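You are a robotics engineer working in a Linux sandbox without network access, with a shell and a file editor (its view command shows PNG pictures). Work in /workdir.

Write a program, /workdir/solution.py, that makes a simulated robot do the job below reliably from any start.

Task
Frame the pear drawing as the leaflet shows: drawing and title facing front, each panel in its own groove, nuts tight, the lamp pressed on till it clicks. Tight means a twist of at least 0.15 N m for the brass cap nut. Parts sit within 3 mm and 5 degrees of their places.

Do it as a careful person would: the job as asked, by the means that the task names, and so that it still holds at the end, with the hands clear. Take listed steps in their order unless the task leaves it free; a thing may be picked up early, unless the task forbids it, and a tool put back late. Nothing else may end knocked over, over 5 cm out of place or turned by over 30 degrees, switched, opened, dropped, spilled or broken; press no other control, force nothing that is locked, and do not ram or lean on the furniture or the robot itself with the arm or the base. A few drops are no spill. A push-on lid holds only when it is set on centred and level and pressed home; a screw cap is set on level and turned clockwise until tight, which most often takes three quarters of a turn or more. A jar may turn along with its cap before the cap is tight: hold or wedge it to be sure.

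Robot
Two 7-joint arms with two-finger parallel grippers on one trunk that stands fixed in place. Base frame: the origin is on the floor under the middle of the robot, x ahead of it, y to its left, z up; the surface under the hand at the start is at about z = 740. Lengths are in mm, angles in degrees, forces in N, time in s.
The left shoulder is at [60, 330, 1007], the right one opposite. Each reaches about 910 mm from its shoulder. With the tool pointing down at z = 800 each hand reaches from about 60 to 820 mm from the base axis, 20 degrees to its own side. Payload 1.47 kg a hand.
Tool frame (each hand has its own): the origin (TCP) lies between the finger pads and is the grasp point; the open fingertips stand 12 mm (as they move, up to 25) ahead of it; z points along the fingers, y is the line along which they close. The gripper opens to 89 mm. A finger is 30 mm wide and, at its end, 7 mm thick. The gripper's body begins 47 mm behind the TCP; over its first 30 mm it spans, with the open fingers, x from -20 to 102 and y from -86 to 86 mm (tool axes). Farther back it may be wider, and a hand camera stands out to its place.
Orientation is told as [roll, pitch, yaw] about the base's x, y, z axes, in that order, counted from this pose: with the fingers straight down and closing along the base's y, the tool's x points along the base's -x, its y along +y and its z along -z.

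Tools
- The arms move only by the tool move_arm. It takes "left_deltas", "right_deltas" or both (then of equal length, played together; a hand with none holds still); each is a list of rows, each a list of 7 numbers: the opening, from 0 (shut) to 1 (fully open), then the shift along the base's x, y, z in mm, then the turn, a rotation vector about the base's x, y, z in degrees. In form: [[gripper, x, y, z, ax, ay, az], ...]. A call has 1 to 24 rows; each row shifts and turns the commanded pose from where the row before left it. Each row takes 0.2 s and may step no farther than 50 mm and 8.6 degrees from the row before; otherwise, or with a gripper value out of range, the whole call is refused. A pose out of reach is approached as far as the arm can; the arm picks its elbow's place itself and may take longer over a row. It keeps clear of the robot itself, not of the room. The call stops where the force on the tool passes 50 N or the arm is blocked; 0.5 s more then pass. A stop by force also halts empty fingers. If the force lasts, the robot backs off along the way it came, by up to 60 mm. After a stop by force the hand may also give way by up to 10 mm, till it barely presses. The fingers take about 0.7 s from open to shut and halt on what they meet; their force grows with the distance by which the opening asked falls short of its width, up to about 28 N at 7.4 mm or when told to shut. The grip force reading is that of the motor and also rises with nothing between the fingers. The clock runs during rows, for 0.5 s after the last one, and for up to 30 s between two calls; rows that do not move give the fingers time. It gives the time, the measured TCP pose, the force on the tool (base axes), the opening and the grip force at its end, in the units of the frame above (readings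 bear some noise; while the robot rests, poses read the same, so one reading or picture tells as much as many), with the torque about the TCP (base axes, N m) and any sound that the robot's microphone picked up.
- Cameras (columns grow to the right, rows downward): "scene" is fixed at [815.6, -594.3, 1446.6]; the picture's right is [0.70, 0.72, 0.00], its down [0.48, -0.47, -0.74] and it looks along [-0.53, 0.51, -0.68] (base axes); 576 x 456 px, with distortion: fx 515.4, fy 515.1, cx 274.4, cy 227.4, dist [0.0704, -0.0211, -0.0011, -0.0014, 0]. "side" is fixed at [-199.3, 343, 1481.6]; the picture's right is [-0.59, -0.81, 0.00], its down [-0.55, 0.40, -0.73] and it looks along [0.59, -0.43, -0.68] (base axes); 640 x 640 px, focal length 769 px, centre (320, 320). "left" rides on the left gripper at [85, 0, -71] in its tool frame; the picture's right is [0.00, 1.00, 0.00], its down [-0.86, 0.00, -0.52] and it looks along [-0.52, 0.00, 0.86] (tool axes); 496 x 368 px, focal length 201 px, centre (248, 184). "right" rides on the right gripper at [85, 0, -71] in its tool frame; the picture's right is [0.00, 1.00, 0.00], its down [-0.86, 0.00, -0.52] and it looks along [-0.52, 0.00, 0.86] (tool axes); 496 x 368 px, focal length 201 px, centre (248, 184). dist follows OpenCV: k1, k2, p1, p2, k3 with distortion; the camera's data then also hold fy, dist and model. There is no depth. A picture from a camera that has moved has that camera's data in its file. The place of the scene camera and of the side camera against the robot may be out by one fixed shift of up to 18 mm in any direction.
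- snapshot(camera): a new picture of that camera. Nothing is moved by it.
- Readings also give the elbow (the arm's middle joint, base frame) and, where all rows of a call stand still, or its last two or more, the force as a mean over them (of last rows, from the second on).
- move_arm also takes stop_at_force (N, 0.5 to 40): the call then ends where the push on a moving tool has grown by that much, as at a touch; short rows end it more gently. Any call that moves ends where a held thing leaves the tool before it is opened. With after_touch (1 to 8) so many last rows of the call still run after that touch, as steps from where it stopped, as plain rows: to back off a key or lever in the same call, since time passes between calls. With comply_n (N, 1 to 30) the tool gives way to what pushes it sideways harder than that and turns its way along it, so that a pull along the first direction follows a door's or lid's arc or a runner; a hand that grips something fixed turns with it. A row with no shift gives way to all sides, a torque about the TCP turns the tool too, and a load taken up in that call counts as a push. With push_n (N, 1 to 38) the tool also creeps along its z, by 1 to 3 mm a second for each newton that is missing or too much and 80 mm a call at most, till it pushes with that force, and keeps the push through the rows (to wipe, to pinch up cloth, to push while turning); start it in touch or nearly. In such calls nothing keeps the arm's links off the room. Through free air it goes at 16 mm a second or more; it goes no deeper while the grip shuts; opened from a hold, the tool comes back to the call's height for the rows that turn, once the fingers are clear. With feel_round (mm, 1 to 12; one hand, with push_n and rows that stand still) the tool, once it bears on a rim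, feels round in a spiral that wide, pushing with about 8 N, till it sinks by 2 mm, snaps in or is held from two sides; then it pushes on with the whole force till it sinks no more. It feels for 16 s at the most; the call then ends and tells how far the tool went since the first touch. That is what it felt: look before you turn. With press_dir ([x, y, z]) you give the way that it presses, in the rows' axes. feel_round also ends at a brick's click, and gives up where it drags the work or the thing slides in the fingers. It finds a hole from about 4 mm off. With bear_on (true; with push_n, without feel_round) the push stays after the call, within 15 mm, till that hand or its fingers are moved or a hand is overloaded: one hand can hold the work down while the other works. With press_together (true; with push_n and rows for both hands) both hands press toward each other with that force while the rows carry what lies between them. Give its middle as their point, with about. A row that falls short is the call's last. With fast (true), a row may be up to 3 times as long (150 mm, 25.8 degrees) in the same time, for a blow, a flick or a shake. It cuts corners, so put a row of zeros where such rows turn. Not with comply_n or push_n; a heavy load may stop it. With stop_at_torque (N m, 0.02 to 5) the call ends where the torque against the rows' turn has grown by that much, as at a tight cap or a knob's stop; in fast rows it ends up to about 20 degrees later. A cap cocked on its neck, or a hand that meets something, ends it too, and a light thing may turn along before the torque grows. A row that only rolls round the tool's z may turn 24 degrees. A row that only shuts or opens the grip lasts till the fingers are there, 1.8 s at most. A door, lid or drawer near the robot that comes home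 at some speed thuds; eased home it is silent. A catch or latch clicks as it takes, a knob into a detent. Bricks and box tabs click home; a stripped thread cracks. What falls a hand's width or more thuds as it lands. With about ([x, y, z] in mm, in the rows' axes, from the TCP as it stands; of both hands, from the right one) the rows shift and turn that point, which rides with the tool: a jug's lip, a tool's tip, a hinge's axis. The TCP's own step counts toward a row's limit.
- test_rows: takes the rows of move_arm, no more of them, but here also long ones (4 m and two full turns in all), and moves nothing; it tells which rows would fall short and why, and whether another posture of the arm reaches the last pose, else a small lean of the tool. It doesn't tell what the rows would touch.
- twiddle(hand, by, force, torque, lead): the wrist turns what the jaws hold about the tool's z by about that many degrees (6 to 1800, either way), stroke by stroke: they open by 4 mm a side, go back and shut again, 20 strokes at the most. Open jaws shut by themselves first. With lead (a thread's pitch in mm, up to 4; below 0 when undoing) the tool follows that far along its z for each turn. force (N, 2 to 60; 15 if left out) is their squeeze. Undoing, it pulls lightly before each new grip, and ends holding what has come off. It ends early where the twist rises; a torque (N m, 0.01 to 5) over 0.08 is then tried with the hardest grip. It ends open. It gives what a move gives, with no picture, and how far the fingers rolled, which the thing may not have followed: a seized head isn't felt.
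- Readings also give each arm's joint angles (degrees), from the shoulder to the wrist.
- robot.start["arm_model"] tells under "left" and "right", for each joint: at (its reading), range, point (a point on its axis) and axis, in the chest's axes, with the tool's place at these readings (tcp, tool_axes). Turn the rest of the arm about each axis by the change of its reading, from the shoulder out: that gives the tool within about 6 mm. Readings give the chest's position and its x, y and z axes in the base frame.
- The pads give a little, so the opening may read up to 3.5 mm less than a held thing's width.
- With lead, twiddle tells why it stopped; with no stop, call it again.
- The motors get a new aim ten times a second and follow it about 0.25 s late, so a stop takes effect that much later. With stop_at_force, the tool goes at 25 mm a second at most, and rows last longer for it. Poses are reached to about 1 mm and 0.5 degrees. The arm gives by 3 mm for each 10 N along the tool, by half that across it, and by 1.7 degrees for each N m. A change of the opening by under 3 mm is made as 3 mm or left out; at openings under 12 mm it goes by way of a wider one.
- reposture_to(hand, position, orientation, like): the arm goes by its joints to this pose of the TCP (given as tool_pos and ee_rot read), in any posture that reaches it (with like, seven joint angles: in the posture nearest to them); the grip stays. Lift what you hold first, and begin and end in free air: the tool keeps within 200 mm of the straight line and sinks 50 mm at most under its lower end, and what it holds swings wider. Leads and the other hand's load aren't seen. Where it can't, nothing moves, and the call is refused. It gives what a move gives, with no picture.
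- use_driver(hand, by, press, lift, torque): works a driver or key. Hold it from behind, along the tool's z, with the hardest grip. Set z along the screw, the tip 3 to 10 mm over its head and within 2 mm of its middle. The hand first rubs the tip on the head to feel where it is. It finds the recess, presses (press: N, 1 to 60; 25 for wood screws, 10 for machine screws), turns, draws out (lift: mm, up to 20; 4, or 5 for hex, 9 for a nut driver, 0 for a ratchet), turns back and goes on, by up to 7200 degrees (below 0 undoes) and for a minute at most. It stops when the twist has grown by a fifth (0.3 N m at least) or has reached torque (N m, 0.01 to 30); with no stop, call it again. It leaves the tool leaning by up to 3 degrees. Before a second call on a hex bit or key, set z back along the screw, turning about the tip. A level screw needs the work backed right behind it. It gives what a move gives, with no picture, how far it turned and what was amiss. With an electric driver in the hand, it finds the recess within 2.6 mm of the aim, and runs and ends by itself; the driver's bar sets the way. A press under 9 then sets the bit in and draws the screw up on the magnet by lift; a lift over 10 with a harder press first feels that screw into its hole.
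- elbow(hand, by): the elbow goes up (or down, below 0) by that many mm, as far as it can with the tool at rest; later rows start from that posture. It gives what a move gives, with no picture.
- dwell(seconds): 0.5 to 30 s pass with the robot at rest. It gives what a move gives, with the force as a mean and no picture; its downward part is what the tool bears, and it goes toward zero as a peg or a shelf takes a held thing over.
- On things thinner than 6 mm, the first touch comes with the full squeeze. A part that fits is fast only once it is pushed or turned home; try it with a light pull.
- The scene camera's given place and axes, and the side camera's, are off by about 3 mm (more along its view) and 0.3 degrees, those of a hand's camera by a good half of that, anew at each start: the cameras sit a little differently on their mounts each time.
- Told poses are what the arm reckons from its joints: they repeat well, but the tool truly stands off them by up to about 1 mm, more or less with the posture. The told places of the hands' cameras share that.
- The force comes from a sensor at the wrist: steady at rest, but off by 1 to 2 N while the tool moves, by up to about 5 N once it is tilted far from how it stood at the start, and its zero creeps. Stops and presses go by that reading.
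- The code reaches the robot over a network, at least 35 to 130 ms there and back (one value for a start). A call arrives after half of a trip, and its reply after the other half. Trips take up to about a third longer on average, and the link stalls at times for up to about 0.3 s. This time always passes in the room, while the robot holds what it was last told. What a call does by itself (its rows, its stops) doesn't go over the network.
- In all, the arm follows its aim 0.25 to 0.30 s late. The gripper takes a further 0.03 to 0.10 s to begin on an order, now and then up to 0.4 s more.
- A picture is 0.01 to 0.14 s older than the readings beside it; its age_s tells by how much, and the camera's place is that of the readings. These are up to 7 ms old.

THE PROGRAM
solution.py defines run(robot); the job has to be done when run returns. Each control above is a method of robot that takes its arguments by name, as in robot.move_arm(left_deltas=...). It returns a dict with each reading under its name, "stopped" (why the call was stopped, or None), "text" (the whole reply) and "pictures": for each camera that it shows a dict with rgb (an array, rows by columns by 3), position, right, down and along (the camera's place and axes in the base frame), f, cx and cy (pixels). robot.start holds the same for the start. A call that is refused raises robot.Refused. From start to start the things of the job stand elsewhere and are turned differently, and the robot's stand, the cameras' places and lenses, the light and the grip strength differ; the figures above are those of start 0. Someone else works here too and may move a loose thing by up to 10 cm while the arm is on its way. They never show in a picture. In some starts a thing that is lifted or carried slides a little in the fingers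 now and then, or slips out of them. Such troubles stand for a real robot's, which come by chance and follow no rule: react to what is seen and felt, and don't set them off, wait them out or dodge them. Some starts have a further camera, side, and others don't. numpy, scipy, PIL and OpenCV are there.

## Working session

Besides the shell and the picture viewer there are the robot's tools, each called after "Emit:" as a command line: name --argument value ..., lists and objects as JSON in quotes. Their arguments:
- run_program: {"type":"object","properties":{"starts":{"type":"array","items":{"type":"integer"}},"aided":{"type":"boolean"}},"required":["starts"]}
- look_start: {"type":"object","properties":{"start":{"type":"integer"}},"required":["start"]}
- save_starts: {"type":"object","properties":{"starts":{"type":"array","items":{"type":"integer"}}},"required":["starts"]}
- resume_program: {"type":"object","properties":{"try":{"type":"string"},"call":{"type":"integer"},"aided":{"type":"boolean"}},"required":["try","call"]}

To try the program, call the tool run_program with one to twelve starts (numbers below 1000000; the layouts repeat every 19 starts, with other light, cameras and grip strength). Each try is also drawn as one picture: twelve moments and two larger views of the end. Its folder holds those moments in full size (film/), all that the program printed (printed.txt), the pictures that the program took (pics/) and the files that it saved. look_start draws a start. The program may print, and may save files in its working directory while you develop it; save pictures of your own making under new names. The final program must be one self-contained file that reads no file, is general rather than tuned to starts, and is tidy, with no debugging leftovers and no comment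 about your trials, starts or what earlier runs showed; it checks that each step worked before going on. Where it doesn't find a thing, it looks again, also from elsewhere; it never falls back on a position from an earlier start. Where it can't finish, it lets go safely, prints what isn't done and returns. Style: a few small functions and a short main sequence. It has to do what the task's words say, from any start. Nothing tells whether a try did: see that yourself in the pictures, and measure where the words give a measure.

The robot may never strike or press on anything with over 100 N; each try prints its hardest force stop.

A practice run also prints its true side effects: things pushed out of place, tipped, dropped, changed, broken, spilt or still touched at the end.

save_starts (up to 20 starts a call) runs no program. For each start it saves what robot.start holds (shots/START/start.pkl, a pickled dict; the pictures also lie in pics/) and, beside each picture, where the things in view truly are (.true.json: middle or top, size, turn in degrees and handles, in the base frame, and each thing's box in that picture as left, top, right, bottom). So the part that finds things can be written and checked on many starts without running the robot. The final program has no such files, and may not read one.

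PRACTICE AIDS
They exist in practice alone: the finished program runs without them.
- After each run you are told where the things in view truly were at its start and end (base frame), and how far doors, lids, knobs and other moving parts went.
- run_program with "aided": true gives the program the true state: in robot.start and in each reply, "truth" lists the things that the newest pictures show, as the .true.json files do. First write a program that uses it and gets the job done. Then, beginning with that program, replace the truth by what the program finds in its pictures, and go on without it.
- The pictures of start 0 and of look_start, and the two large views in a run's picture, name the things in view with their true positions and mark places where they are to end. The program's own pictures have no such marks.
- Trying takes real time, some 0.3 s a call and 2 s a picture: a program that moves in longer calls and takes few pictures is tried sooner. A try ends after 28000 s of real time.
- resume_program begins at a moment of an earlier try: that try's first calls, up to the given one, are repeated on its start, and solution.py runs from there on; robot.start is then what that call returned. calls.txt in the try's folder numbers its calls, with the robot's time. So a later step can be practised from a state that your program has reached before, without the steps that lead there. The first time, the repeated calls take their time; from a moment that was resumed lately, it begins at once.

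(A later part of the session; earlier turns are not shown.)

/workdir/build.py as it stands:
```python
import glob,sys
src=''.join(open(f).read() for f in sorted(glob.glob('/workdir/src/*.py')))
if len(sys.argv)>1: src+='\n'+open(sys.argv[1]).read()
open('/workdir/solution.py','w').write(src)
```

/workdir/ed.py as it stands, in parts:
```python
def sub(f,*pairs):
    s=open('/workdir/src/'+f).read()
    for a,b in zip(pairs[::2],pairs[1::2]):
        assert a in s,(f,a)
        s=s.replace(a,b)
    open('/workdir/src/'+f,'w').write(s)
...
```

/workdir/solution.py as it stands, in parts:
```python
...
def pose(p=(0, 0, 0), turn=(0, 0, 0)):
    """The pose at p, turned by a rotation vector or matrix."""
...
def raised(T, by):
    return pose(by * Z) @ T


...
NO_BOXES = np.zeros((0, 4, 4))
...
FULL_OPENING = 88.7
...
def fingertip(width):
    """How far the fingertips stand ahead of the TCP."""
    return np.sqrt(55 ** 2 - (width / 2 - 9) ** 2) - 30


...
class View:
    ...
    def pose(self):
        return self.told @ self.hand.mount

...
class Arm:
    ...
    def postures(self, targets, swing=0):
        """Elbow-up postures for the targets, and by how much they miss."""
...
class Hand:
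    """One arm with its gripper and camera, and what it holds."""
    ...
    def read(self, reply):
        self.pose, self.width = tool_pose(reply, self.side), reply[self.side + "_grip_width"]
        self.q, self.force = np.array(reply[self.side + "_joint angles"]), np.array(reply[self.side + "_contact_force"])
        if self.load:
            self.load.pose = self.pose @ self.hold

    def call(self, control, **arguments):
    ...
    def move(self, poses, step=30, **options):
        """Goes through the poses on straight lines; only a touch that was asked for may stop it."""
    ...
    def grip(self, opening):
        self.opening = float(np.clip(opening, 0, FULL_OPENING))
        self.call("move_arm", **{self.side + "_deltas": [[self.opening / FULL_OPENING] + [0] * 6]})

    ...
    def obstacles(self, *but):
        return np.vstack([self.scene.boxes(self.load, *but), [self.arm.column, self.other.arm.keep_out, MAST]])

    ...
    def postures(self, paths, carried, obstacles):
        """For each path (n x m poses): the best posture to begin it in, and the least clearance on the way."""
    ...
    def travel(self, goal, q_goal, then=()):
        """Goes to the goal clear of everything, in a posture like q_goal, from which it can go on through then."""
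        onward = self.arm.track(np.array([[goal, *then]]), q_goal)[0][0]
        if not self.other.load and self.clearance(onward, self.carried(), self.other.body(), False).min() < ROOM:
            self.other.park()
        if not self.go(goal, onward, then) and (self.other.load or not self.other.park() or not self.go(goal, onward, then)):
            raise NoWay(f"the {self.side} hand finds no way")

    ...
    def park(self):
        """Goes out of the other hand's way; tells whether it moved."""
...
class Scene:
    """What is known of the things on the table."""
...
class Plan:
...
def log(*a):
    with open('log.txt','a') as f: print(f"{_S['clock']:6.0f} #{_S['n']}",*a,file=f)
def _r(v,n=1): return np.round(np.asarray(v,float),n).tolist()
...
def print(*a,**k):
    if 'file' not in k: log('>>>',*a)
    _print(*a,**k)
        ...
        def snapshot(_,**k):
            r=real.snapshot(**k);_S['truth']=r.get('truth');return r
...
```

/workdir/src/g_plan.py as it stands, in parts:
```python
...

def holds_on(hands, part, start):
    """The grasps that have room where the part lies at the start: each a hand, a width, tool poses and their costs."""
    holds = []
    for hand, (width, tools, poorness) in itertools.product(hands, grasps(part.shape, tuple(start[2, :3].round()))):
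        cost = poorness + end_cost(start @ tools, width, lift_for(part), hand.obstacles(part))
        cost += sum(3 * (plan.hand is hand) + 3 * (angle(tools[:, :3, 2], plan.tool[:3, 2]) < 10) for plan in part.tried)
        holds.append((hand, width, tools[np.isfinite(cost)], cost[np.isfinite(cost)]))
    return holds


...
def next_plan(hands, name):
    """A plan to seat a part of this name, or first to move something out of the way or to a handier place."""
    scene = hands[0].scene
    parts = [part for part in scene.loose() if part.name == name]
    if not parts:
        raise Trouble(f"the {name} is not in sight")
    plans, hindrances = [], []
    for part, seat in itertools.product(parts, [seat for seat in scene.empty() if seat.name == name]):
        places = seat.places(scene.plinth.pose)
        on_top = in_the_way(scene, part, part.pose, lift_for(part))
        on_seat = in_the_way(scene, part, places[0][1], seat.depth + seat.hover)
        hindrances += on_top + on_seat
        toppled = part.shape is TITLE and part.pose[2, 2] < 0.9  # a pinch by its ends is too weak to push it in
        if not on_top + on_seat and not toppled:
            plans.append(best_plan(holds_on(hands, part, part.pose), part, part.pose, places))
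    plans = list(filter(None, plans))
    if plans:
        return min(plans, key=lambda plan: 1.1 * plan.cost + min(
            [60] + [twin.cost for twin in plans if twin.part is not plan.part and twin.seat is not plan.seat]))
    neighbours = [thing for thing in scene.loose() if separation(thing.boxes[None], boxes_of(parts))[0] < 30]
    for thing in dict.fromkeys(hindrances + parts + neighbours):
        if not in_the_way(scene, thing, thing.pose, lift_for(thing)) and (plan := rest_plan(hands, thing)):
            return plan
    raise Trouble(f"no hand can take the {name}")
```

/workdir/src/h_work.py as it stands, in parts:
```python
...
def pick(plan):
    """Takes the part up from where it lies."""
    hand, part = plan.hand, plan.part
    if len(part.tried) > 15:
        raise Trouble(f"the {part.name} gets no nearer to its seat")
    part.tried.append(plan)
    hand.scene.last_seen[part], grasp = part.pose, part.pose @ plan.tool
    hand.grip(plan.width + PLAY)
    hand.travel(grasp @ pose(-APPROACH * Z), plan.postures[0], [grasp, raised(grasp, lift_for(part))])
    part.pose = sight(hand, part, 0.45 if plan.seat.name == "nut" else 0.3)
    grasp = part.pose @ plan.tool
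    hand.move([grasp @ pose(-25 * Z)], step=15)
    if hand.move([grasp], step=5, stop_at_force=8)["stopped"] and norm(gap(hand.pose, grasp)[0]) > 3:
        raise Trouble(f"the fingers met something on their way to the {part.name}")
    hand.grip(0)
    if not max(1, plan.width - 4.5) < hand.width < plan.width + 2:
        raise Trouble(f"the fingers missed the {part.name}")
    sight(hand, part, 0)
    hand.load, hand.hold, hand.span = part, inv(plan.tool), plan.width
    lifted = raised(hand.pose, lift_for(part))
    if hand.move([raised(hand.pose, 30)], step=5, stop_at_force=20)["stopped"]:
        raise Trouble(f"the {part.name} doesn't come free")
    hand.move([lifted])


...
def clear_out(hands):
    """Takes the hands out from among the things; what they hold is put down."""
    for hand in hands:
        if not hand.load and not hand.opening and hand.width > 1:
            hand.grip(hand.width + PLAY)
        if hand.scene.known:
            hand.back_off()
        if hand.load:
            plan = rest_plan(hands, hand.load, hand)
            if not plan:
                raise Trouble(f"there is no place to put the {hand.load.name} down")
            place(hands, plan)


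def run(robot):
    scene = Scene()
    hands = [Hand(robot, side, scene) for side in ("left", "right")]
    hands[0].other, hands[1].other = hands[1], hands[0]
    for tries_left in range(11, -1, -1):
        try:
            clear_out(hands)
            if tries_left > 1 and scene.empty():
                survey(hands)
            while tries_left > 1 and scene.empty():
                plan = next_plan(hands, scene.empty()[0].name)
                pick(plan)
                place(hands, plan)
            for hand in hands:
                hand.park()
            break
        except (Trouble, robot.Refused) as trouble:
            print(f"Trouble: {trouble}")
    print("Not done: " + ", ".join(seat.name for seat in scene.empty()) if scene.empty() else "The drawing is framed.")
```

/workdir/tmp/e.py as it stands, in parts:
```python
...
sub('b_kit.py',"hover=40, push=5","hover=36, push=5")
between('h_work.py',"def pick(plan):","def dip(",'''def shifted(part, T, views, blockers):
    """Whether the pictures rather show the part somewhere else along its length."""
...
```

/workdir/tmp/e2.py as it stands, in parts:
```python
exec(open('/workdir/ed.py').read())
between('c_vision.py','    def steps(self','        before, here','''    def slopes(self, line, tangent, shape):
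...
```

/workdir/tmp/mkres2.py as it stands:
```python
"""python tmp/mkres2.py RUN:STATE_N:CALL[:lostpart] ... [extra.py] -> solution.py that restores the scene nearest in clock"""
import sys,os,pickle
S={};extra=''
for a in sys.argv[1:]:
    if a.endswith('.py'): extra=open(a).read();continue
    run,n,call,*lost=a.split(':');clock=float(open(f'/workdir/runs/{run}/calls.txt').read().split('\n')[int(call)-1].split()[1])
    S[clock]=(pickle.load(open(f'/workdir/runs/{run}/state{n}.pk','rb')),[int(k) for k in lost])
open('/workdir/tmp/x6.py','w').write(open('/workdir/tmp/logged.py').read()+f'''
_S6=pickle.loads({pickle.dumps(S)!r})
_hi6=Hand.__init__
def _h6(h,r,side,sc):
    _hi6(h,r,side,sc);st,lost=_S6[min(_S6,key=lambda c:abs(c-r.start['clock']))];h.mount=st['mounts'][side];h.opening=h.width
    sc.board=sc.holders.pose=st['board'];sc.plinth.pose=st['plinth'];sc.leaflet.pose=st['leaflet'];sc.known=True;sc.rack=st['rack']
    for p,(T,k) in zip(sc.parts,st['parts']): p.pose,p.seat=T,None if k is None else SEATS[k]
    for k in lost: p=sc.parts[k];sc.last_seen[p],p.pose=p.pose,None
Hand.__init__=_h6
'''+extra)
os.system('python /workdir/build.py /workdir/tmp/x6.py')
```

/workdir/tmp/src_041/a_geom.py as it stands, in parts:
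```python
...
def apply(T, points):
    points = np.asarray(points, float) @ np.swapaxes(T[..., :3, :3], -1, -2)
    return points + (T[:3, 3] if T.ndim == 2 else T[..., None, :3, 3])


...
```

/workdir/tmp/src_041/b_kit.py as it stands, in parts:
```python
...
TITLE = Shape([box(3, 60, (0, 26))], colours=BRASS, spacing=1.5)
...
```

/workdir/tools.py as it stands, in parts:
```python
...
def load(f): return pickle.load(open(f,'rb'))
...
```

```bash
cd /workdir; cat > tmp/x8body.py <<'E'

def run(robot):
    scene = Scene()
    hands = [Hand(robot, side, scene) for side in ("left", "right")]
    hands[0].other, hands[1].other = hands[1], hands[0]
    h=hands[1];t=scene.parts[8];t.pose=None;h.move([raised(h.pose,1)]);h.other.park()
    def where():
        tr=[x for x in robot.snapshot(camera=h.side)['truth'] if isinstance(x,dict) and 'title' in x['name']][0]
        return np.array([*tr['centre'][:2],746.]),(tr['yaw']%180)-90,tr['tilt']
    def tool(c,yaw,w,lean,z):
        return pose(c+z*Z,(yaw+(180 if w==60 else -90))*Z)@pose((-10*(lean>0)*0.5,0,0),(180+lean)*Y)@pose((-15*np.sign(lean),0,-fingertip(w)))
    def go(T):
        q,_=h.postures(T[None,None],NO_BOXES,h.obstacles());h.travel(T,q[0])
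    def safe(f,*a,**k):
        try: f(*a,**k)
        except Trouble as e: pass
    home=np.array([440,-70,746.])
    for w,lean in ((26,0),(60,60),(60,0)):
        h.grip(w+12);go(raised(tool(home,0,w,lean,0),60))
        for rep in range(4 if lean or w==26 else 2):
            for z,slow in ((.6,0),(-.7,0),(.6,1),(-.7,1),(1.5,1)):
                c,yaw,tilt=where()
                T=tool(c,yaw,w,lean,z);h.grip(w+12);safe(h.move,[raised(T,15)]);safe(h.move,[T],step=5,stop_at_force=8);z0=h.pose[2,3]-T[2,3]+z
                if slow: h.call('move_arm',right_deltas=[[(w+d)/FULL_OPENING]+[0]*6 for d in (8.5,8.5,5,5,1.5,1.5,-2,-2,-2)])
                w1=h.width;h.grip(0);w2=h.width;f=h.force[2];z1=h.pose[2,3]-T[2,3]+z
                safe(h.move,[raised(h.pose,25)],step=5);w3=h.width
                if w3>5:
                    P=h.pose;safe(h.move,[pose((0,45,0))@P,pose((-45,0,0))@P,raised(P,45),P],step=45);w4=h.width
                    D=tool(home,0,w,lean,z1+1);safe(h.move,[raised(D,10)]);safe(h.move,[D],step=4,stop_at_force=6)
                else: w4=0
                h.grip(w+12);safe(h.move,[raised(h.pose,40)])
                log('TRIAL',w,lean,'z',z,'slow',slow,'|',_r([z0,z1,f]),_r([w1,w2,w3,w4]),round(yaw),tilt)
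E
python tmp/mkres2.py 044_start17:237:237 tmp/x8body.py; python -m py_compile solution.py; sed -n 235,238p runs/044_start17/calls.txt; python - <<'E'
exec(open('/workdir/dev.py').read())
def tool(c,yaw,w,lean,z):
        return pose(c+z*Z,(yaw+(180 if w==60 else -90))*Z)@pose((-10*(lean>0)*0.5,0,0),(180+lean)*Y)@pose((-15*np.sign(lean),0,-fingertip(w)))
T=tool(np.array([443.4,8,746]),0,60,60,.6);print(T[:3,3],Rotation.from_matrix(T[:3,:3]@np.diag([-1.,1,-1])).as_euler('xyz',degrees=True))
E
```

```text
235 670.5 s snapshot
236 677.3 s move_arm
237 677.3 s snapshot
238 708.3 s move_arm
[422.86   8.   744.03] [  0.  60. 180.]
```

```bash
cd /workdir; sed -i 's/pose((-15\*np.sign(lean),0,-fingertip(w)))/pose((15*np.sign(lean),0,-fingertip(w)))/' tmp/x8body.py; python tmp/mkres2.py 044_start17:237:237 tmp/x8body.py; python - <<'E'
exec(open('/workdir/dev.py').read())
def tool(c,yaw,w,lean,z):
        return pose(c+z*Z,(yaw+(180 if w==60 else -90))*Z)@pose((-10*(lean>0)*0.5,0,0),(180+lean)*Y)@pose((15*np.sign(lean),0,-fingertip(w)))
T=tool(np.array([443.4,8,746]),0,60,60,.6);print(T[:3,3],apply(T,[(x,0,fingertip(60)) for x in (-15,15)]))
E
sed -i 's/(-10\*(lean>0)\*0.5,0,0)/(5*(lean>0),0,0)/' tmp/x8body.py; python tmp/mkres2.py 044_start17:237:237 tmp/x8body.py
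```

```text
[437.86   8.   770.01] [[448.4    8.   746.6 ]
 [463.4    8.   772.58]]
```

Emit:
resume_program --try "044_start17" --call 237 --aided true

```text
start 17: the program ran to its end; ended at 1330 s after 558 calls; force stops 0; side effects: none; picture: runs/045_start17/film.png
truly, at the start (base frame, mm): short bottom rail middle [359.0, 15.0, 753.0], turned 99.0 degrees; grooved post middle [658.0, -153.0, 757.0], turned -165.0 degrees; grooved post middle [390.0, -457.0, 849.0], turned 155.0 degrees; clear pane middle [573.0, 190.0, 824.0], turned -90.0 degrees; window mount middle [487.0, 190.0, 824.0], turned -90.0 degrees; pear drawing middle [528.0, 190.0, 824.0], turned -90.0 degrees; backing board middle [618.0, 190.0, 824.0], turned -90.0 degrees; long top rail middle [400.0, -295.0, 767.0], turned 78.0 degrees; lamp arm middle [605.0, -450.0, 778.0], turned -90.0 degrees; title plate middle [410.0, 195.0, 763.0], turned -90.0 degrees; brass cap nut middle [520.0, -295.0, 756.0], turned -90.0 degrees; brass cap nut middle [521.0, -372.0, 756.0], turned -143.0 degrees; picture lamp middle [470.0, -430.0, 754.0], turned -90.0 degrees; frame plinth middle [550.0, -95.0, 762.0], turned -90.0 degrees; green parts board middle [515.0, -95.0, 758.0], turned -90.0 degrees
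truly, at the end (base frame, mm): short bottom rail middle [359.0, 15.0, 753.0], turned 99.0 degrees; grooved post middle [658.0, -153.0, 757.0], turned -165.0 degrees; grooved post middle [390.0, -457.0, 849.0], turned 155.0 degrees; clear pane middle [575.0, 190.0, 824.0], turned -90.0 degrees; window mount middle [485.0, 190.0, 824.0], turned -90.0 degrees; pear drawing middle [530.0, 190.0, 824.0], turned -90.0 degrees; backing board middle [620.0, 190.0, 824.0], turned -90.0 degrees; long top rail middle [400.0, -295.0, 767.0], turned 78.0 degrees; lamp arm middle [605.0, -450.0, 778.0], turned -90.0 degrees; title plate middle [440.0, -70.0, 747.0], turned -90.0 degrees; brass cap nut middle [520.0, -295.0, 756.0], turned -90.0 degrees; brass cap nut middle [521.0, -372.0, 756.0], turned -143.0 degrees; picture lamp middle [470.0, -430.0, 754.0], turned -90.0 degrees; green parts board middle [515.0, -95.0, 758.0], turned -90.0 degrees; frame plinth middle [550.0, -95.0, 762.0], turned -90.0 degrees; framing leaflet middle [833.0, -145.0, 873.0], turned -102.0 degrees
```

```bash
cd /workdir; grep TRIAL runs/045_start17/log.txt | cut -d' ' -f6- | sed 's/.*TRIAL//'
```

```text
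 26 0 z 0.6 slow 0 | [0.1, 2.0, 3.4] [38.1, 0.0, 0.0, 0.0] 2 90
 26 0 z -0.7 slow 0 | [-0.6, 0.2, 1.9] [38.1, 25.9, 25.9, 25.9] 4 90
 26 0 z 0.6 slow 1 | [0.9, 1.0, 0.1] [25.9, 25.9, 25.9, 25.9] 0 90
 26 0 z -0.7 slow 1 | [-0.6, -0.1, 2.6] [25.9, 25.9, 25.9, 25.9] 0 90
 26 0 z 1.5 slow 1 | [0.8, 0.8, -0.3] [25.9, 25.9, 25.9, 25.9] 0 90
 26 0 z 0.6 slow 0 | [-0.4, 0.0, 0.3] [37.5, 25.9, 25.9, 25.9] 0 90
 26 0 z -0.7 slow 0 | [-0.2, 0.3, 0.8] [38.1, 25.9, 25.9, 25.9] 0 90
 26 0 z 0.6 slow 1 | [0.3, 0.3, -0.2] [25.9, 25.9, 25.9, 25.9] 0 90
 26 0 z -0.7 slow 1 | [-0.2, 0.1, 2.3] [25.9, 25.9, 25.9, 25.9] 0 90
 26 0 z 1.5 slow 1 | [1.2, 2.2, 2.0] [23.5, 0.0, 0.0, 0.0] 0 90
 26 0 z 0.6 slow 0 | [0.8, 0.8, 0.5] [38.1, 25.9, 25.9, 25.9] 0 90
 26 0 z -0.7 slow 0 | [-0.5, 0.3, 1.9] [37.5, 25.9, 25.9, 25.9] 0 90
 26 0 z 0.6 slow 1 | [0.4, 0.4, 0.0] [25.9, 25.9, 25.9, 25.9] 0 90
 26 0 z -0.7 slow 1 | [-0.5, 0.4, 3.1] [25.9, 25.9, 25.9, 25.9] 0 90
 26 0 z 1.5 slow 1 | [1.4, 2.4, 3.0] [24.0, 0.0, 0.0, 0.0] 0 90
 26 0 z 0.6 slow 0 | [0.8, 2.5, 0.3] [38.1, 0.0, 0.0, 0.0] 0 90
 26 0 z -0.7 slow 0 | [-0.5, 0.4, 1.8] [38.1, 25.9, 25.9, 25.9] 3 90
 26 0 z 0.6 slow 1 | [0.5, 0.3, -0.2] [25.9, 25.9, 25.9, 25.9] 0 90
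 26 0 z -0.7 slow 1 | [-0.5, 0.1, 2.4] [25.9, 25.9, 25.9, 25.9] 0 90
 26 0 z 1.5 slow 1 | [1.6, 2.3, 4.0] [24.0, 0.0, 0.0, 0.0] 0 90
 60 60 z 0.6 slow 0 | [0.4, 0.6, -0.3] [72.1, 59.9, 59.9, 59.9] 0 90
 60 60 z -0.7 slow 0 | [-0.5, 0.3, -0.2] [72.1, 59.9, 59.9, 59.9] 0 90
 60 60 z 0.6 slow 1 | [0.2, 0.4, -0.2] [59.9, 59.9, 59.9, 59.9] 0 90
 60 60 z -0.7 slow 1 | [-1.4, 0.4, 2.5] [59.9, 59.9, 59.9, 59.9] 0 90
60 60 z 1.5 slow 1 | [2.5, 2.0, 0.0] [59.9, 59.9, 59.9, 59.9] 0 90
60 60 z 0.6 slow 0 | [1.0, 1.1, -0.1] [72.4, 59.9, 59.9, 59.9] 0 90
60 60 z -0.7 slow 0 | [-1.0, 0.3, 2.9] [72.1, 59.9, 59.9, 59.9] 0 90
60 60 z 0.6 slow 1 | [0.4, 0.5, 0.1] [59.9, 59.9, 59.9, 59.9] -1 90
60 60 z -0.7 slow 1 | [-0.2, 0.3, -0.1] [59.9, 59.9, 59.9, 59.9] 0 90
60 60 z 1.5 slow 1 | [1.2, 1.1, -0.1] [59.9, 59.9, 59.9, 59.9] 0 90
60 60 z 0.6 slow 0 | [1.0, 1.1, -0.2] [72.1, 59.9, 59.9, 59.9] 0 90
60 60 z -0.7 slow 0 | [-0.9, 0.1, 2.9] [72.1, 59.9, 59.9, 59.9] 0 90
60 60 z 0.6 slow 1 | [0.9, 1.1, 0.2] [59.9, 59.9, 59.9, 59.9] 0 90
60 60 z -0.7 slow 1 | [-1.0, 0.1, 2.7] [59.9, 59.9, 59.9, 59.9] 0 90
60 60 z 1.5 slow 1 | [1.8, 4.7, 0.4] [59.9, 0.0, 0.0, 0.0] 0 90
60 60 z 0.6 slow 0 | [1.5, 1.5, -0.4] [72.1, 59.9, 59.9, 59.9] -1 90
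60 60 z -0.7 slow 0 | [-0.8, 0.1, 2.7] [72.1, 59.9, 59.9, 59.9] 0 90
60 60 z 0.6 slow 1 | [0.5, 0.7, -0.4] [59.9, 59.9, 59.9, 59.9] 0 90
60 60 z -0.7 slow 1 | [-0.3, 0.5, 2.7] [59.9, 59.9, 59.9, 59.9] 0 90
60 60 z 1.5 slow 1 | [1.9, 4.8, 1.2] [58.3, 0.0, 0.0, 0.0] 0 90
60 0 z 0.6 slow 0 | [1.5, 6.0, 10.6] [72.1, 0.0, 0.0, 0.0] -1 90
60 0 z -0.7 slow 0 | [-1.1, 0.4, 2.5] [72.1, 59.9, 59.9, 59.9] -1 90
60 0 z 0.6 slow 1 | [0.7, 1.0, 0.8] [59.9, 59.9, 59.9, 59.9] 0 90
60 0 z -0.7 slow 1 | [-0.8, 0.4, 1.7] [59.9, 59.9, 59.9, 59.9] 0 90
60 0 z 1.5 slow 1 | [0.8, 6.0, 9.8] [58.3, 0.0, 0.0, 0.0] 0 90
60 0 z 0.6 slow 0 | [0.4, 0.6, 0.1] [72.1, 59.9, 59.9, 59.9] 0 90
60 0 z -0.7 slow 0 | [-1.2, 0.2, 5.0] [72.1, 59.9, 59.9, 59.9] 0 90
60 0 z 0.6 slow 1 | [0.5, 0.4, 0.3] [59.9, 59.9, 59.9, 59.9] 0 90
60 0 z -0.7 slow 1 | [-0.9, 0.3, 3.2] [59.9, 59.9, 59.9, 59.9] 0 90
60 0 z 1.5 slow 1 | [1.6, 6.2, 8.7] [58.3, 0.0, 0.0, 0.0] 0 90
```

```bash
cd /workdir; cat > tmp/e1.py <<'E'
exec(open('/workdir/ed.py').read())
sub('g_plan.py','''def holds_on(''','''def toppled(part):
    """Whether it is the title, and has to be set up before it can be held firmly enough for its slot."""
    return part.shape is TITLE and part.pose[2, 2] < 0.9


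def holds_on(''','''        toppled = part.shape is TITLE and part.pose[2, 2] < 0.9  # a pinch by its ends is too weak to push it in
        if not on_top + on_seat and not toppled:
''','''        if not on_top + on_seat and not toppled(part):
''')
sub('h_work.py','''    grasp = part.pose @ plan.tool
    hand.move([grasp @ pose(-25''','''    grasp = raised(part.pose @ plan.tool, -1.8 * toppled(part))  # a flat plate is caught only by fingertips that bear on the table
    hand.move([grasp @ pose(-25''','''not hand.opening and hand.width > 1:''','''not hand.opening:''','range(11, -1, -1)','range(15, -1, -1)')
E
python tmp/e1.py; for s in 0 9; do echo == $s; egrep "PLAN|LIE|>>>|  ! .*left the|survey" runs/044_start$s/log.txt | sed "s/the commanded pose.*//; s/ ([0-9]*s, real.*//; s/\.0\([],]\)/\1/g; s/, / /g; s/survey.*('title'/survey/" | cut -c8-150; done
```

```text
== 0
#25 survey [260 196 763])]
#41 LIE 4 [260 196 763] -> [261.4 195.6 763] up [-0 0 1] sup 0.7 mark [0.39 0 0 0] [([260 195 763] 0 -90.0)]
#57 >>> Trouble: DROPPED ON PURPOSE
#75 survey [598 228 742])]
#85 LIE 4 [598 228 742] -> [597 228.6 741.5] up [-1 0 0] sup 0.78 mark [2 0 0 -1.59] [([597 227 741] 90 -108.0)]
#85 PLAN title left c335 w26 lean 0/0 tip[1 0 13] to rest [599 246 742]
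#117 LIE 4 [610 240 742] -> none [([609 240 741] 90 -121.0)]
#117 >>> Trouble: the title is not in sight
#135 survey [697 237 742])]
#143 LIE 4 [697 237 742] -> [697.7 234.9 741.5] up [-1 -0 0] sup 0.72 mark [2 0 0 -1.62] [([698 235 741] 90 -121.0)]
#143 PLAN title left c242 w60 lean 0/0 tip[1 0 13] to rest [584 148 742]
#176 LIE 4 [591 159 742] -> [589.7 158.3 741.5] up [-1 0 0] sup 0.58 mark [2 0 0 -1.53] [([590 157 741] 90 -30.0)]
#176 PLAN title left c125 w60 lean 60/30 tip[-12 0 11] to rest [276 23 746]
#210 LIE 4 [276 23 759] -> [275 23.7 759] up [0 0 1] sup 0.64 mark [0.66 -0.01 -0.08 -0.18] [([275 23 759] 0 -75.0)]
#222 >>> Trouble: DROPPED ON PURPOSE
#239 survey None)]
#250 LIE 4 [275 24 759] -> [276.5 44.7 759] up [-0 0 1] sup 0.66 mark [0.79 -0.23 -0.07 -0.25] [([276 44 759] 0 -89.0)]
#264 >>> Trouble: DROPPED ON PURPOSE
#285 survey [272 41 759])]
#295 LIE 4 [272 41 759] -> [272.5 38.3 759] up [-0 0 1] sup 0.62 mark [0.5 0.16 -0.05 -0.1] [([272 38 759] 0 -30.0)]
#295 PLAN title right c23 w3 lean 0/0 tip[0 -0 9] to title [369 -94 761]
== 9
#22 survey [259 245 763])]
#39 LIE 4 [259 245 763] -> [259.4 245 763] up [0 0 1] sup 0.79 mark [0.38 0 0 0] [([260 245 763] 0 -90.0)]
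#57 >>> Trouble: DROPPED ON PURPOSE
#77 survey [539 -81 741])]
#88 LIE 4 [539 -81 741] -> [539.1 -80.9 741.5] up [-1 -0 -0] sup 0.79 mark [2 0 0 -1.56] [([540 -81 741] 90 96.0)]
#90 PLAN title left c237 w60 lean 0/0 tip[1 0 13] to rest [651 375 741]
#102    ! left move_arm [539.9 307.4 966.3] [-0.4 0.2 0.6] [-0.04 -0.05 0.01] stopped in row 18 (left hand): the held thing left the tool; 
#102 >>> Trouble: the title slipped out of the fingers
#119 survey None)]
#131 LIE 4 [539 -81 741] -> none []
#133 >>> Trouble: the title is not in sight
#149 survey [549 279 741])]
#157 LIE 4 [549 279 741] -> [548.8 278.3 741.5] up [-1 0 -0] sup 0.77 mark [2 0 0 -1.37] [([550 278 741] 90 -48.0)]
#159 PLAN title left c234 w26 lean 0/0 tip[1 0 13] to rest [548 230 741]
#167    ! left move_arm [548.8 278.9 786.3] [-0.6 -0.6 0.1] [0.08 -0.1 0.01] stopped in row 5 (left hand): the held thing left the tool; 
#167 >>> Trouble: the title slipped out of the fingers
#184 survey None)]
#192 LIE 4 [549 278 741] -> [548.8 277.7 741.5] up [-1 0 -0] sup 0.78 mark [2 0 0 -1.51] [([550 278 741] 90 -48.0)]
#194 PLAN title left c243 w26 lean 0/0 tip[1 0 13] to rest [622 252 741]
#228 LIE 4 [622 265 741] -> [621 261.2 741.5] up [-1 -0 0] sup 0.86 mark [2 0 0 -1.48] [([622 262 741] 90 0.0)]
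#228 PLAN title left c128 w60 lean 60/30 tip[-12 0 11] to rest [299 -142 746]
#265 LIE 4 [299 -142 759] -> [301.3 -142.3 759] up [-0 -0 1] sup 0.81 mark [0.77 -0.42 -0.25 -0.23] [([302 -142 759] 0 -90.0)]
#279 >>> Trouble: DROPPED ON PURPOSE
#295 survey [309 -46 747])]
#306 LIE 4 [309 -46 747] -> [308.9 -46.3 747.5] up [-1 -0 0] sup 0.82 mark [2 0 0 -1.66] [([309 -46 747] 90 -96.0)]
#308 PLAN title right c230 w60 lean 0/0 tip[1 0 13] to rest [255 -160 747]
#345 LIE 4 [251 -148 747] -> [251.2 -149 747.5] up [-1 0 0] sup 0.74 mark [2 0 0 -1.55] [([251 -149 747] 90 15.0)]
#345 PLAN title right c124 w60 lean 60/30 tip[-12 0 11] to rest [250 -174 746]
#383 LIE 4 [250 -174 759] -> [249.4 -173.3 759] up [-0 -0 1] sup 0.77 mark [0.73 -0.29 0.31 -0.15] [([250 -173 759] 0 -180.0)]
#395 >>> Trouble: DROPPED ON PURPOSE
#411 survey [542 -92 741])]
#422 LIE 4 [542 -92 741] -> [541.4 -92.6 741.5] up [-1 0 -0] sup 0.74 mark [2 0 0 -1.52] [([542 -92 741] 90 -97.0)]
#424 PLAN title left c236 w60 lean 0/0 tip[1 0 13] to rest [256 -167 747]
#461 LIE 4 [253 -155 747] -> [253.9 -157.6 747.5] up [-1 0 0] sup 0.71 mark [2 0 0 -1.56] [([254 -158 747] 90 15.0)]
#461 PLAN title right c124 w60 lean 60/30 tip[-12 0 11] to rest [261 -123 746]
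#499 LIE 4 [261 -123 759] -> [260.8 -123.6 759] up [-0 -0 1] sup 0.76 mark [0.98 -0.17 0.14 -0.36] [([261 -123 759] 0 -106.0)]
#499 PLAN title left c25 w3 lean 0/0 tip[0 -0 9] to title [369 -45 761]
```

```bash
cd /workdir; rm -rf tmp/src_046; cp -r src tmp/src_046; python build.py tmp/logged.py; (timeout 560 python dry.py 3 2>&1 | tail -3) & (timeout 560 python dry.py 6 2>&1 | tail -3); wait
```

```text
The drawing is framed.
6 clock 2156 calls 418
Trouble: the nut is not in sight
Not done: nut, lamp arm, lamp, title
3 clock 1691 calls 564
```

```bash
cd /workdir; egrep "PLAN|>>>" /tmp/dry3/log.txt | cut -c1-150 | head -20; grep -c . /tmp/dry3/log.txt; python - <<'E'
import pickle
print([T is None for T in pickle.load(open('/workdir/tmp/scene3.pk','rb'))[2]])
E
for r in runs/0[2-4]*_start{3,22,41,60}; do echo $r $(egrep -c "PLAN" $r/log.txt) $(grep ">>>" $r/log.txt | cut -c12-60 | head -3); done 2>/dev/null
```

```text
    40 #22 PLAN short rail right c23 w40 lean 0/0 tip[0.0, -0.0, 2.0] to short rail [454.0, 105.0, 768.0] (1s, real 3)
    71 #48 PLAN post left c24 w40 lean 29/60 tip[0.0, -12.0, 108.0] to post [455.0, -1.0, 754.0] (5s, real 13)
   127 #83 PLAN post left c106 w40 lean 18/75 tip[0.0, -5.0, 95.0] to rest [298.0, 200.0, 746.0] (18s, real 38)
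   168 #110 PLAN post right c20 w22 lean 0/0 tip[-0.0, 0.0, 145.0] to post [454.0, 211.0, 754.0] (1s, real 47)
   211 #142 PLAN backing board left c18 w3 lean 0/0 tip[0.0, 0.0, 114.0] to backing board [466.0, 105.0, 784.0] (1s, real 55)
   278 #177 PLAN pear drawing left c19 w3 lean 1/0 tip[0.0, 0.0, 114.0] to pear drawing [458.0, 105.0, 784.0] (0s, real 60)
   328 #208 PLAN window mount left c19 w3 lean 1/0 tip[0.0, 0.0, 114.0] to window mount [451.0, 105.0, 784.0] (0s, real 66)
   378 #239 PLAN clear pane left c19 w3 lean 1/0 tip[0.0, 0.0, 114.0] to clear pane [443.0, 105.0, 784.0] (1s, real 72)
   429 #270 PLAN long rail left c23 w40 lean 0/0 tip[0.0, -0.0, 2.0] to long rail [454.0, 105.0, 933.0] (1s, real 79)
   462 #296 PLAN nut right c3 w24 lean 0/0 tip[-0.0, 0.0, 2.0] to nut [455.0, -1.0, 949.0] (2s, real 87)
  1264 #332 >>> Trouble: the nut is not in sight
  1289 #348 >>> Trouble: the nut is not in sight
  1316 #364 >>> Trouble: the nut is not in sight
  1345 #380 >>> Trouble: the nut is not in sight
  1376 #396 >>> Trouble: the nut is not in sight
  1404 #413 >>> Trouble: the nut is not in sight
  1450 #435 >>> Trouble: the nut is not in sight
  1492 #458 >>> Trouble: the nut is not in sight
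  1517 #474 >>> Trouble: the nut is not in sight
  1543 #490 >>> Trouble: the nut is not in sight
109
[False, False, False, False, True, False, False, False, False, False, False, False, False]
runs/021_start3 0
runs/025_start22 12 >>> Trouble: the fingers missed the short rail >>> Trouble: the window mount doesn't go into it >>> Trouble: the left hand didn't get through: s
runs/031_start41 20 >>> Trouble: the fingers missed the post >>> Trouble: the fingers missed the post >>> Trouble: the fingers missed the post
runs/032_start60 14 >>> Trouble: the nut is not in sight >>> The drawing is framed.
```

Emit:
run_program --starts '[76,77,78,79,80,92,93,94]'

```text
start 76: the program ran to its end; ended at 1607 s after 639 calls; force stops 0; side effects: none; picture: runs/046_start76/film.png
truly, at the start (base frame, mm): short bottom rail middle [213.0, -72.0, 754.0], turned -90.0 degrees; grooved post middle [253.0, -424.0, 757.0], turned 179.0 degrees; grooved post middle [548.0, -137.0, 751.0], turned -164.0 degrees; clear pane middle [423.0, 190.0, 824.0], turned -90.0 degrees; window mount middle [337.0, 190.0, 824.0], turned -90.0 degrees; pear drawing middle [378.0, 190.0, 824.0], turned -90.0 degrees; backing board middle [468.0, 190.0, 824.0], turned -90.0 degrees; long top rail middle [270.0, -240.0, 767.0], turned -90.0 degrees; lamp arm middle [455.0, -450.0, 778.0], turned -90.0 degrees; title plate middle [260.0, 195.0, 763.0], turned -90.0 degrees; brass cap nut middle [370.0, -295.0, 756.0], turned -90.0 degrees; brass cap nut middle [371.0, -335.0, 756.0], turned 113.0 degrees; picture lamp middle [347.0, -432.0, 754.0], turned -56.0 degrees; frame plinth middle [400.0, -95.0, 762.0], turned -90.0 degrees; green parts board middle [365.0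, -95.0, 758.0], turned -90.0 degrees; framing leaflet middle [692.0, -107.0, 873.0], turned -78.0 degrees
truly, at the end (base frame, mm): short bottom rail middle [405.0, -94.0, 776.0], turned -90.0 degrees; grooved post middle [405.0, -201.0, 857.0], turned 89.0 degrees; grooved post middle [405.0, 11.0, 857.0], turned -91.0 degrees; clear pane middle [394.0, -94.0, 858.0], turned -90.0 degrees; window mount middle [401.0, -94.0, 858.0], turned -90.0 degrees; pear drawing middle [409.0, -94.0, 858.0], turned -90.0 degrees; backing board middle [416.0, -94.0, 858.0], turned -90.0 degrees; long top rail middle [405.0, -95.0, 954.0], turned -90.0 degrees; lamp arm middle [385.0, -95.0, 978.0], turned -90.0 degrees; title plate middle [369.0, -95.0, 774.0], turned -89.0 degrees; brass cap nut middle [405.0, 11.0, 959.0], turned -83.0 degrees; brass cap nut middle [405.0, -201.0, 959.0], turned 88.0 degrees; picture lamp middle [366.0, -95.0, 1005.0], turned 93.0 degrees
Trouble: the post is no longer where it was
Trouble: the post slipped out of the fingers
Trouble: the left hand finds no way
The drawing is framed.

start 77: the program ran to its end; ended at 1143 s after 475 calls; force stops 0; side effects: none; picture: runs/046_start77/film.png
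truly, at the start (base frame, mm): short bottom rail middle [622.0, 78.0, 753.0], turned 88.0 degrees; grooved post middle [637.0, -34.0, 764.0], turned -34.0 degrees; grooved post middle [375.0, -366.0, 757.0], turned 121.0 degrees; clear pane middle [523.0, 290.0, 824.0], turned -90.0 degrees; window mount middle [437.0, 290.0, 824.0], turned -90.0 degrees; pear drawing middle [478.0, 290.0, 824.0], turned -90.0 degrees; backing board middle [568.0, 290.0, 824.0], turned -90.0 degrees; long top rail middle [370.0, -140.0, 767.0], turned -90.0 degrees; lamp arm middle [555.0, -350.0, 778.0], turned -90.0 degrees; title plate middle [360.0, 295.0, 763.0], turned -90.0 degrees; brass cap nut middle [454.0, -184.0, 756.0], turned -109.0 degrees; brass cap nut middle [470.0, -255.0, 756.0], turned -90.0 degrees; picture lamp middle [420.0, -330.0, 754.0], turned -90.0 degrees; frame plinth middle [500.0, 5.0, 762.0], turned -90.0 degrees; green parts board middle [465.0, 5.0, 758.0], turned -90.0 degrees; framing leaflet middle [795.0, 51.0, 873.0], turned -97.0 degrees
truly, at the end (base frame, mm): short bottom rail middle [505.0, 5.0, 776.0], turned 90.0 degrees; grooved post middle [505.0, 111.0, 857.0], turned -91.0 degrees; grooved post middle [505.0, -100.0, 857.0], turned 90.0 degrees; clear pane middle [494.0, 6.0, 858.0], turned -90.0 degrees; window mount middle [501.0, 6.0, 858.0], turned -90.0 degrees; pear drawing middle [509.0, 6.0, 858.0], turned -90.0 degrees; backing board middle [516.0, 6.0, 858.0], turned -90.0 degrees; long top rail middle [505.0, 5.0, 954.0], turned -90.0 degrees; lamp arm middle [485.0, 5.0, 978.0], turned -90.0 degrees; title plate middle [469.0, 6.0, 774.0], turned -90.0 degrees; brass cap nut middle [505.0, 111.0, 959.0], turned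 -133.0 degrees; brass cap nut middle [505.0, -100.0, 959.0], turned -113.0 degrees; picture lamp middle [466.0, 5.0, 1005.0], turned -90.0 degrees
The drawing is framed.

start 78: the program ran to its end; ended at 1343 s after 541 calls; force stops 0; side effects: none; picture: runs/046_start78/film.png
truly, at the start (base frame, mm): short bottom rail middle [305.0, 217.0, 753.0], turned 83.0 degrees; grooved post middle [595.0, -227.0, 779.0], turned 179.0 degrees; grooved post middle [611.0, -249.0, 757.0], turned -4.0 degrees; clear pane middle [523.0, 240.0, 824.0], turned -90.0 degrees; window mount middle [437.0, 240.0, 824.0], turned -90.0 degrees; pear drawing middle [478.0, 240.0, 824.0], turned -90.0 degrees; backing board middle [568.0, 240.0, 824.0], turned -90.0 degrees; long top rail middle [370.0, -190.0, 767.0], turned -90.0 degrees; lamp arm middle [555.0, -400.0, 778.0], turned -90.0 degrees; title plate middle [360.0, 245.0, 763.0], turned -90.0 degrees; brass cap nut middle [470.0, -245.0, 756.0], turned -90.0 degrees; brass cap nut middle [470.0, -305.0, 756.0], turned -90.0 degrees; picture lamp middle [448.0, -366.0, 754.0], turned -158.0 degrees; frame plinth middle [500.0, -45.0, 762.0], turned -90.0 degrees; green parts board middle [465.0, -45.0, 758.0], turned -90.0 degrees; framing leaflet middle [779.0, -62.0, 873.0], turned -94.0 degrees
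truly, at the end (base frame, mm): short bottom rail middle [505.0, -45.0, 776.0], turned 90.0 degrees; grooved post middle [505.0, -151.0, 857.0], turned 89.0 degrees; grooved post middle [505.0, 61.0, 857.0], turned -91.0 degrees; clear pane middle [494.0, -45.0, 858.0], turned -90.0 degrees; window mount middle [502.0, -45.0, 858.0], turned -90.0 degrees; pear drawing middle [509.0, -45.0, 858.0], turned -90.0 degrees; backing board middle [517.0, -45.0, 858.0], turned -90.0 degrees; long top rail middle [504.0, -45.0, 954.0], turned -90.0 degrees; lamp arm middle [484.0, -44.0, 978.0], turned -90.0 degrees; title plate middle [469.0, -44.0, 774.0], turned -90.0 degrees; brass cap nut middle [505.0, -150.0, 959.0], turned -114.0 degrees; brass cap nut middle [505.0, 61.0, 959.0], turned -79.0 degrees; picture lamp middle [465.0, -44.0, 1005.0], turned -88.0 degrees
Trouble: the fingers met something on their way to the post
The drawing is framed.

start 79: the program ran to its end; ended at 1370 s after 533 calls; force stops 0; side effects: none; picture: runs/046_start79/film.png
truly, at the start (base frame, mm): short bottom rail middle [304.0, 138.0, 754.0], turned 80.0 degrees; grooved post middle [576.0, 40.0, 756.0], turned 180.0 degrees; grooved post middle [415.0, -95.0, 778.0], turned -91.0 degrees; clear pane middle [473.0, 390.0, 824.0], turned -90.0 degrees; window mount middle [387.0, 390.0, 824.0], turned -90.0 degrees; pear drawing middle [428.0, 390.0, 824.0], turned -90.0 degrees; backing board middle [518.0, 390.0, 824.0], turned -90.0 degrees; long top rail middle [307.0, -120.0, 767.0], turned -90.0 degrees; lamp arm middle [505.0, -250.0, 778.0], turned -90.0 degrees; title plate middle [310.0, 395.0, 763.0], turned -90.0 degrees; brass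 cap nut middle [425.0, -114.0, 756.0], turned 66.0 degrees; picture lamp middle [370.0, -230.0, 754.0], turned -90.0 degrees; frame plinth middle [450.0, 105.0, 762.0], turned -90.0 degrees; green parts board middle [415.0, 105.0, 758.0], turned -90.0 degrees; framing leaflet middle [738.0, 69.0, 873.0], turned -105.0 degrees
truly, at the end (base frame, mm): short bottom rail middle [455.0, 105.0, 776.0], turned 90.0 degrees; grooved post middle [455.0, -1.0, 857.0], turned 89.0 degrees; grooved post middle [455.0, 211.0, 857.0], turned -91.0 degrees; clear pane middle [444.0, 105.0, 858.0], turned -90.0 degrees; window mount middle [451.0, 105.0, 858.0], turned -90.0 degrees; pear drawing middle [459.0, 105.0, 858.0], turned -90.0 degrees; backing board middle [466.0, 104.0, 858.0], turned -90.0 degrees; long top rail middle [455.0, 104.0, 954.0], turned -90.0 degrees; lamp arm middle [435.0, 104.0, 978.0], turned -90.0 degrees; title plate middle [419.0, 105.0, 774.0], turned -90.0 degrees; brass cap nut middle [455.0, -1.0, 959.0], turned 51.0 degrees; brass cap nut middle [455.0, 211.0, 959.0], turned -85.0 degrees; picture lamp middle [416.0, 104.0, 1005.0], turned -90.0 degrees
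Trouble: the nut slipped out of the fingers
The drawing is framed.

start 80: the program ran to its end; ended at 2245 s after 863 calls; force stops 0; side effects: none; picture: runs/046_start80/film.png
truly, at the start (base frame, mm): short bottom rail middle [305.0, 153.0, 752.0], turned 88.0 degrees; grooved post middle [598.0, -439.0, 757.0], turned 102.0 degrees; grooved post middle [491.0, -394.0, 849.0], turned -40.0 degrees; clear pane middle [523.0, 240.0, 824.0], turned -90.0 degrees; window mount middle [437.0, 240.0, 824.0], turned -90.0 degrees; pear drawing middle [478.0, 240.0, 824.0], turned -90.0 degrees; backing board middle [568.0, 240.0, 824.0], turned -90.0 degrees; long top rail middle [370.0, -190.0, 767.0], turned -90.0 degrees; lamp arm middle [555.0, -400.0, 778.0], turned -90.0 degrees; title plate middle [360.0, 245.0, 763.0], turned -90.0 degrees; brass cap nut middle [470.0, -245.0, 756.0], turned -90.0 degrees; brass cap nut middle [470.0, -305.0, 756.0], turned -90.0 degrees; picture lamp middle [420.0, -380.0, 754.0], turned -90.0 degrees; frame plinth middle [500.0, -45.0, 762.0], turned -90.0 degrees; green parts board middle [465.0, -45.0, 758.0], turned -90.0 degrees; framing leaflet middle [769.0, 23.0, 873.0], turned -87.0 degrees
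truly, at the end (base frame, mm): short bottom rail middle [505.0, -45.0, 776.0], turned 90.0 degrees; grooved post middle [505.0, 61.0, 857.0], turned -91.0 degrees; grooved post middle [505.0, -151.0, 857.0], turned 89.0 degrees; clear pane middle [494.0, -46.0, 858.0], turned -90.0 degrees; window mount middle [501.0, -46.0, 858.0], turned -90.0 degrees; pear drawing middle [509.0, -46.0, 858.0], turned -90.0 degrees; backing board middle [516.0, -46.0, 858.0], turned -90.0 degrees; long top rail middle [505.0, -44.0, 954.0], turned -90.0 degrees; lamp arm middle [485.0, -44.0, 978.0], turned -90.0 degrees; title plate middle [469.0, -46.0, 774.0], turned -90.0 degrees; brass cap nut middle [505.0, -151.0, 959.0], turned -114.0 degrees; brass cap nut middle [505.0, 61.0, 959.0], turned -43.0 degrees; picture lamp middle [466.0, -44.0, 1005.0], turned -89.0 degrees
Trouble: the long rail slipped out of the fingers
Trouble: the nut slipped out of the fingers
Trouble: no hand can take the nut
Trouble: the nut slipped out of the fingers
Trouble: the nut slipped out of the fingers
Trouble: the nut slipped out of the fingers
The drawing is framed.

start 92: the program ran to its end; ended at 1403 s after 556 calls; force stops 0; side effects: none; picture: runs/046_start92/film.png
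truly, at the start (base frame, mm): short bottom rail middle [249.0, 25.0, 754.0], turned -80.0 degrees; grooved post middle [465.0, -255.0, 853.0], turned -90.0 degrees; grooved post middle [477.0, -373.0, 766.0], turned -92.0 degrees; clear pane middle [423.0, 240.0, 824.0], turned -90.0 degrees; window mount middle [337.0, 240.0, 824.0], turned -90.0 degrees; pear drawing middle [378.0, 240.0, 824.0], turned -90.0 degrees; backing board middle [468.0, 240.0, 824.0], turned -90.0 degrees; long top rail middle [234.0, -264.0, 767.0], turned 107.0 degrees; lamp arm middle [455.0, -400.0, 778.0], turned -90.0 degrees; title plate middle [260.0, 245.0, 763.0], turned -90.0 degrees; brass cap nut middle [389.0, -245.0, 756.0], turned 150.0 degrees; brass cap nut middle [370.0, -305.0, 756.0], turned -90.0 degrees; picture lamp middle [322.0, -363.0, 754.0], turned 91.0 degrees; frame plinth middle [400.0, -45.0, 762.0], turned -90.0 degrees; green parts board middle [365.0, -45.0, 758.0], turned -90.0 degrees; framing leaflet middle [687.0, -80.0, 873.0], turned -89.0 degrees
truly, at the end (base frame, mm): short bottom rail middle [405.0, -45.0, 776.0], turned -90.0 degrees; grooved post middle [405.0, 61.0, 857.0], turned -91.0 degrees; grooved post middle [405.0, -151.0, 857.0], turned 89.0 degrees; clear pane middle [394.0, -45.0, 858.0], turned -90.0 degrees; window mount middle [402.0, -45.0, 858.0], turned -90.0 degrees; pear drawing middle [409.0, -45.0, 858.0], turned -90.0 degrees; backing board middle [417.0, -46.0, 858.0], turned -90.0 degrees; long top rail middle [405.0, -45.0, 954.0], turned 90.0 degrees; lamp arm middle [385.0, -45.0, 978.0], turned -90.0 degrees; title plate middle [370.0, -45.0, 774.0], turned -90.0 degrees; brass cap nut middle [405.0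, 60.0, 959.0], turned -162.0 degrees; brass cap nut middle [405.0, -151.0, 959.0], turned -95.0 degrees; picture lamp middle [366.0, -45.0, 1005.0], turned 92.0 degrees
Trouble: the post is no longer where it was
Trouble: the lamp slipped out of the fingers
Trouble: the lamp slipped out of the fingers
The drawing is framed.

start 93: the program ran to its end; ended at 1147 s after 476 calls; force stops 0; side effects: none; picture: runs/046_start93/film.png
truly, at the start (base frame, mm): short bottom rail middle [359.0, 15.0, 753.0], turned 99.0 degrees; grooved post middle [658.0, -153.0, 757.0], turned -165.0 degrees; grooved post middle [390.0, -457.0, 849.0], turned 155.0 degrees; clear pane middle [573.0, 190.0, 824.0], turned -90.0 degrees; window mount middle [487.0, 190.0, 824.0], turned -90.0 degrees; pear drawing middle [528.0, 190.0, 824.0], turned -90.0 degrees; backing board middle [618.0, 190.0, 824.0], turned -90.0 degrees; long top rail middle [400.0, -295.0, 767.0], turned 78.0 degrees; lamp arm middle [605.0, -450.0, 778.0], turned -90.0 degrees; title plate middle [410.0, 195.0, 763.0], turned -90.0 degrees; brass cap nut middle [520.0, -295.0, 756.0], turned -90.0 degrees; brass cap nut middle [521.0, -372.0, 756.0], turned -143.0 degrees; picture lamp middle [470.0, -430.0, 754.0], turned -90.0 degrees; frame plinth middle [550.0, -95.0, 762.0], turned -90.0 degrees; green parts board middle [515.0, -95.0, 758.0], turned -90.0 degrees; framing leaflet middle [833.0, -145.0, 873.0], turned -102.0 degrees
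truly, at the end (base frame, mm): short bottom rail middle [556.0, -95.0, 776.0], turned 90.0 degrees; grooved post middle [556.0, -201.0, 857.0], turned 89.0 degrees; grooved post middle [555.0, 11.0, 857.0], turned -91.0 degrees; clear pane middle [544.0, -95.0, 858.0], turned -90.0 degrees; window mount middle [552.0, -95.0, 858.0], turned -90.0 degrees; pear drawing middle [559.0, -95.0, 858.0], turned -90.0 degrees; backing board middle [567.0, -95.0, 858.0], turned -90.0 degrees; long top rail middle [555.0, -94.0, 954.0], turned 90.0 degrees; lamp arm middle [535.0, -94.0, 978.0], turned -90.0 degrees; title plate middle [519.0, -95.0, 774.0], turned -90.0 degrees; brass cap nut middle [555.0, 11.0, 959.0], turned -82.0 degrees; brass cap nut middle [556.0, -201.0, 959.0], turned -136.0 degrees; picture lamp middle [516.0, -94.0, 1005.0], turned -88.0 degrees
The drawing is framed.

start 94: the program ran to its end; ended at 1375 s after 579 calls; force stops 0; side effects: none; picture: runs/046_start94/film.png
truly, at the start (base frame, mm): short bottom rail middle [475.0, 238.0, 754.0], turned -90.0 degrees; grooved post middle [682.0, -171.0, 849.0], turned 146.0 degrees; grooved post middle [720.0, -321.0, 766.0], turned 95.0 degrees; clear pane middle [673.0, 290.0, 824.0], turned -90.0 degrees; window mount middle [587.0, 290.0, 824.0], turned -90.0 degrees; pear drawing middle [628.0, 290.0, 824.0], turned -90.0 degrees; backing board middle [718.0, 290.0, 824.0], turned -90.0 degrees; long top rail middle [520.0, -140.0, 767.0], turned -90.0 degrees; lamp arm middle [705.0, -351.0, 778.0], turned -87.0 degrees; title plate middle [510.0, 295.0, 763.0], turned -90.0 degrees; brass cap nut middle [620.0, -195.0, 756.0], turned -90.0 degrees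; brass cap nut middle [620.0, -255.0, 756.0], turned -90.0 degrees; picture lamp middle [591.0, -337.0, 754.0], turned 100.0 degrees
truly, at the end (base frame, mm): short bottom rail middle [655.0, 5.0, 776.0], turned -90.0 degrees; grooved post middle [655.0, -101.0, 857.0], turned 89.0 degrees; grooved post middle [655.0, 111.0, 857.0], turned -91.0 degrees; clear pane middle [644.0, 5.0, 858.0], turned -90.0 degrees; window mount middle [651.0, 6.0, 858.0], turned -90.0 degrees; pear drawing middle [659.0, 6.0, 858.0], turned -90.0 degrees; backing board middle [666.0, 6.0, 858.0], turned -90.0 degrees; long top rail middle [655.0, 5.0, 954.0], turned -90.0 degrees; lamp arm middle [635.0, 5.0, 978.0], turned -90.0 degrees; title plate middle [620.0, 5.0, 774.0], turned -90.0 degrees; brass cap nut middle [655.0, -101.0, 959.0], turned -117.0 degrees; brass cap nut middle [655.0, 111.0, 959.0], turned -59.0 degrees; picture lamp middle [615.0, 5.0, 1005.0], turned 93.0 degrees
The drawing is framed.
```

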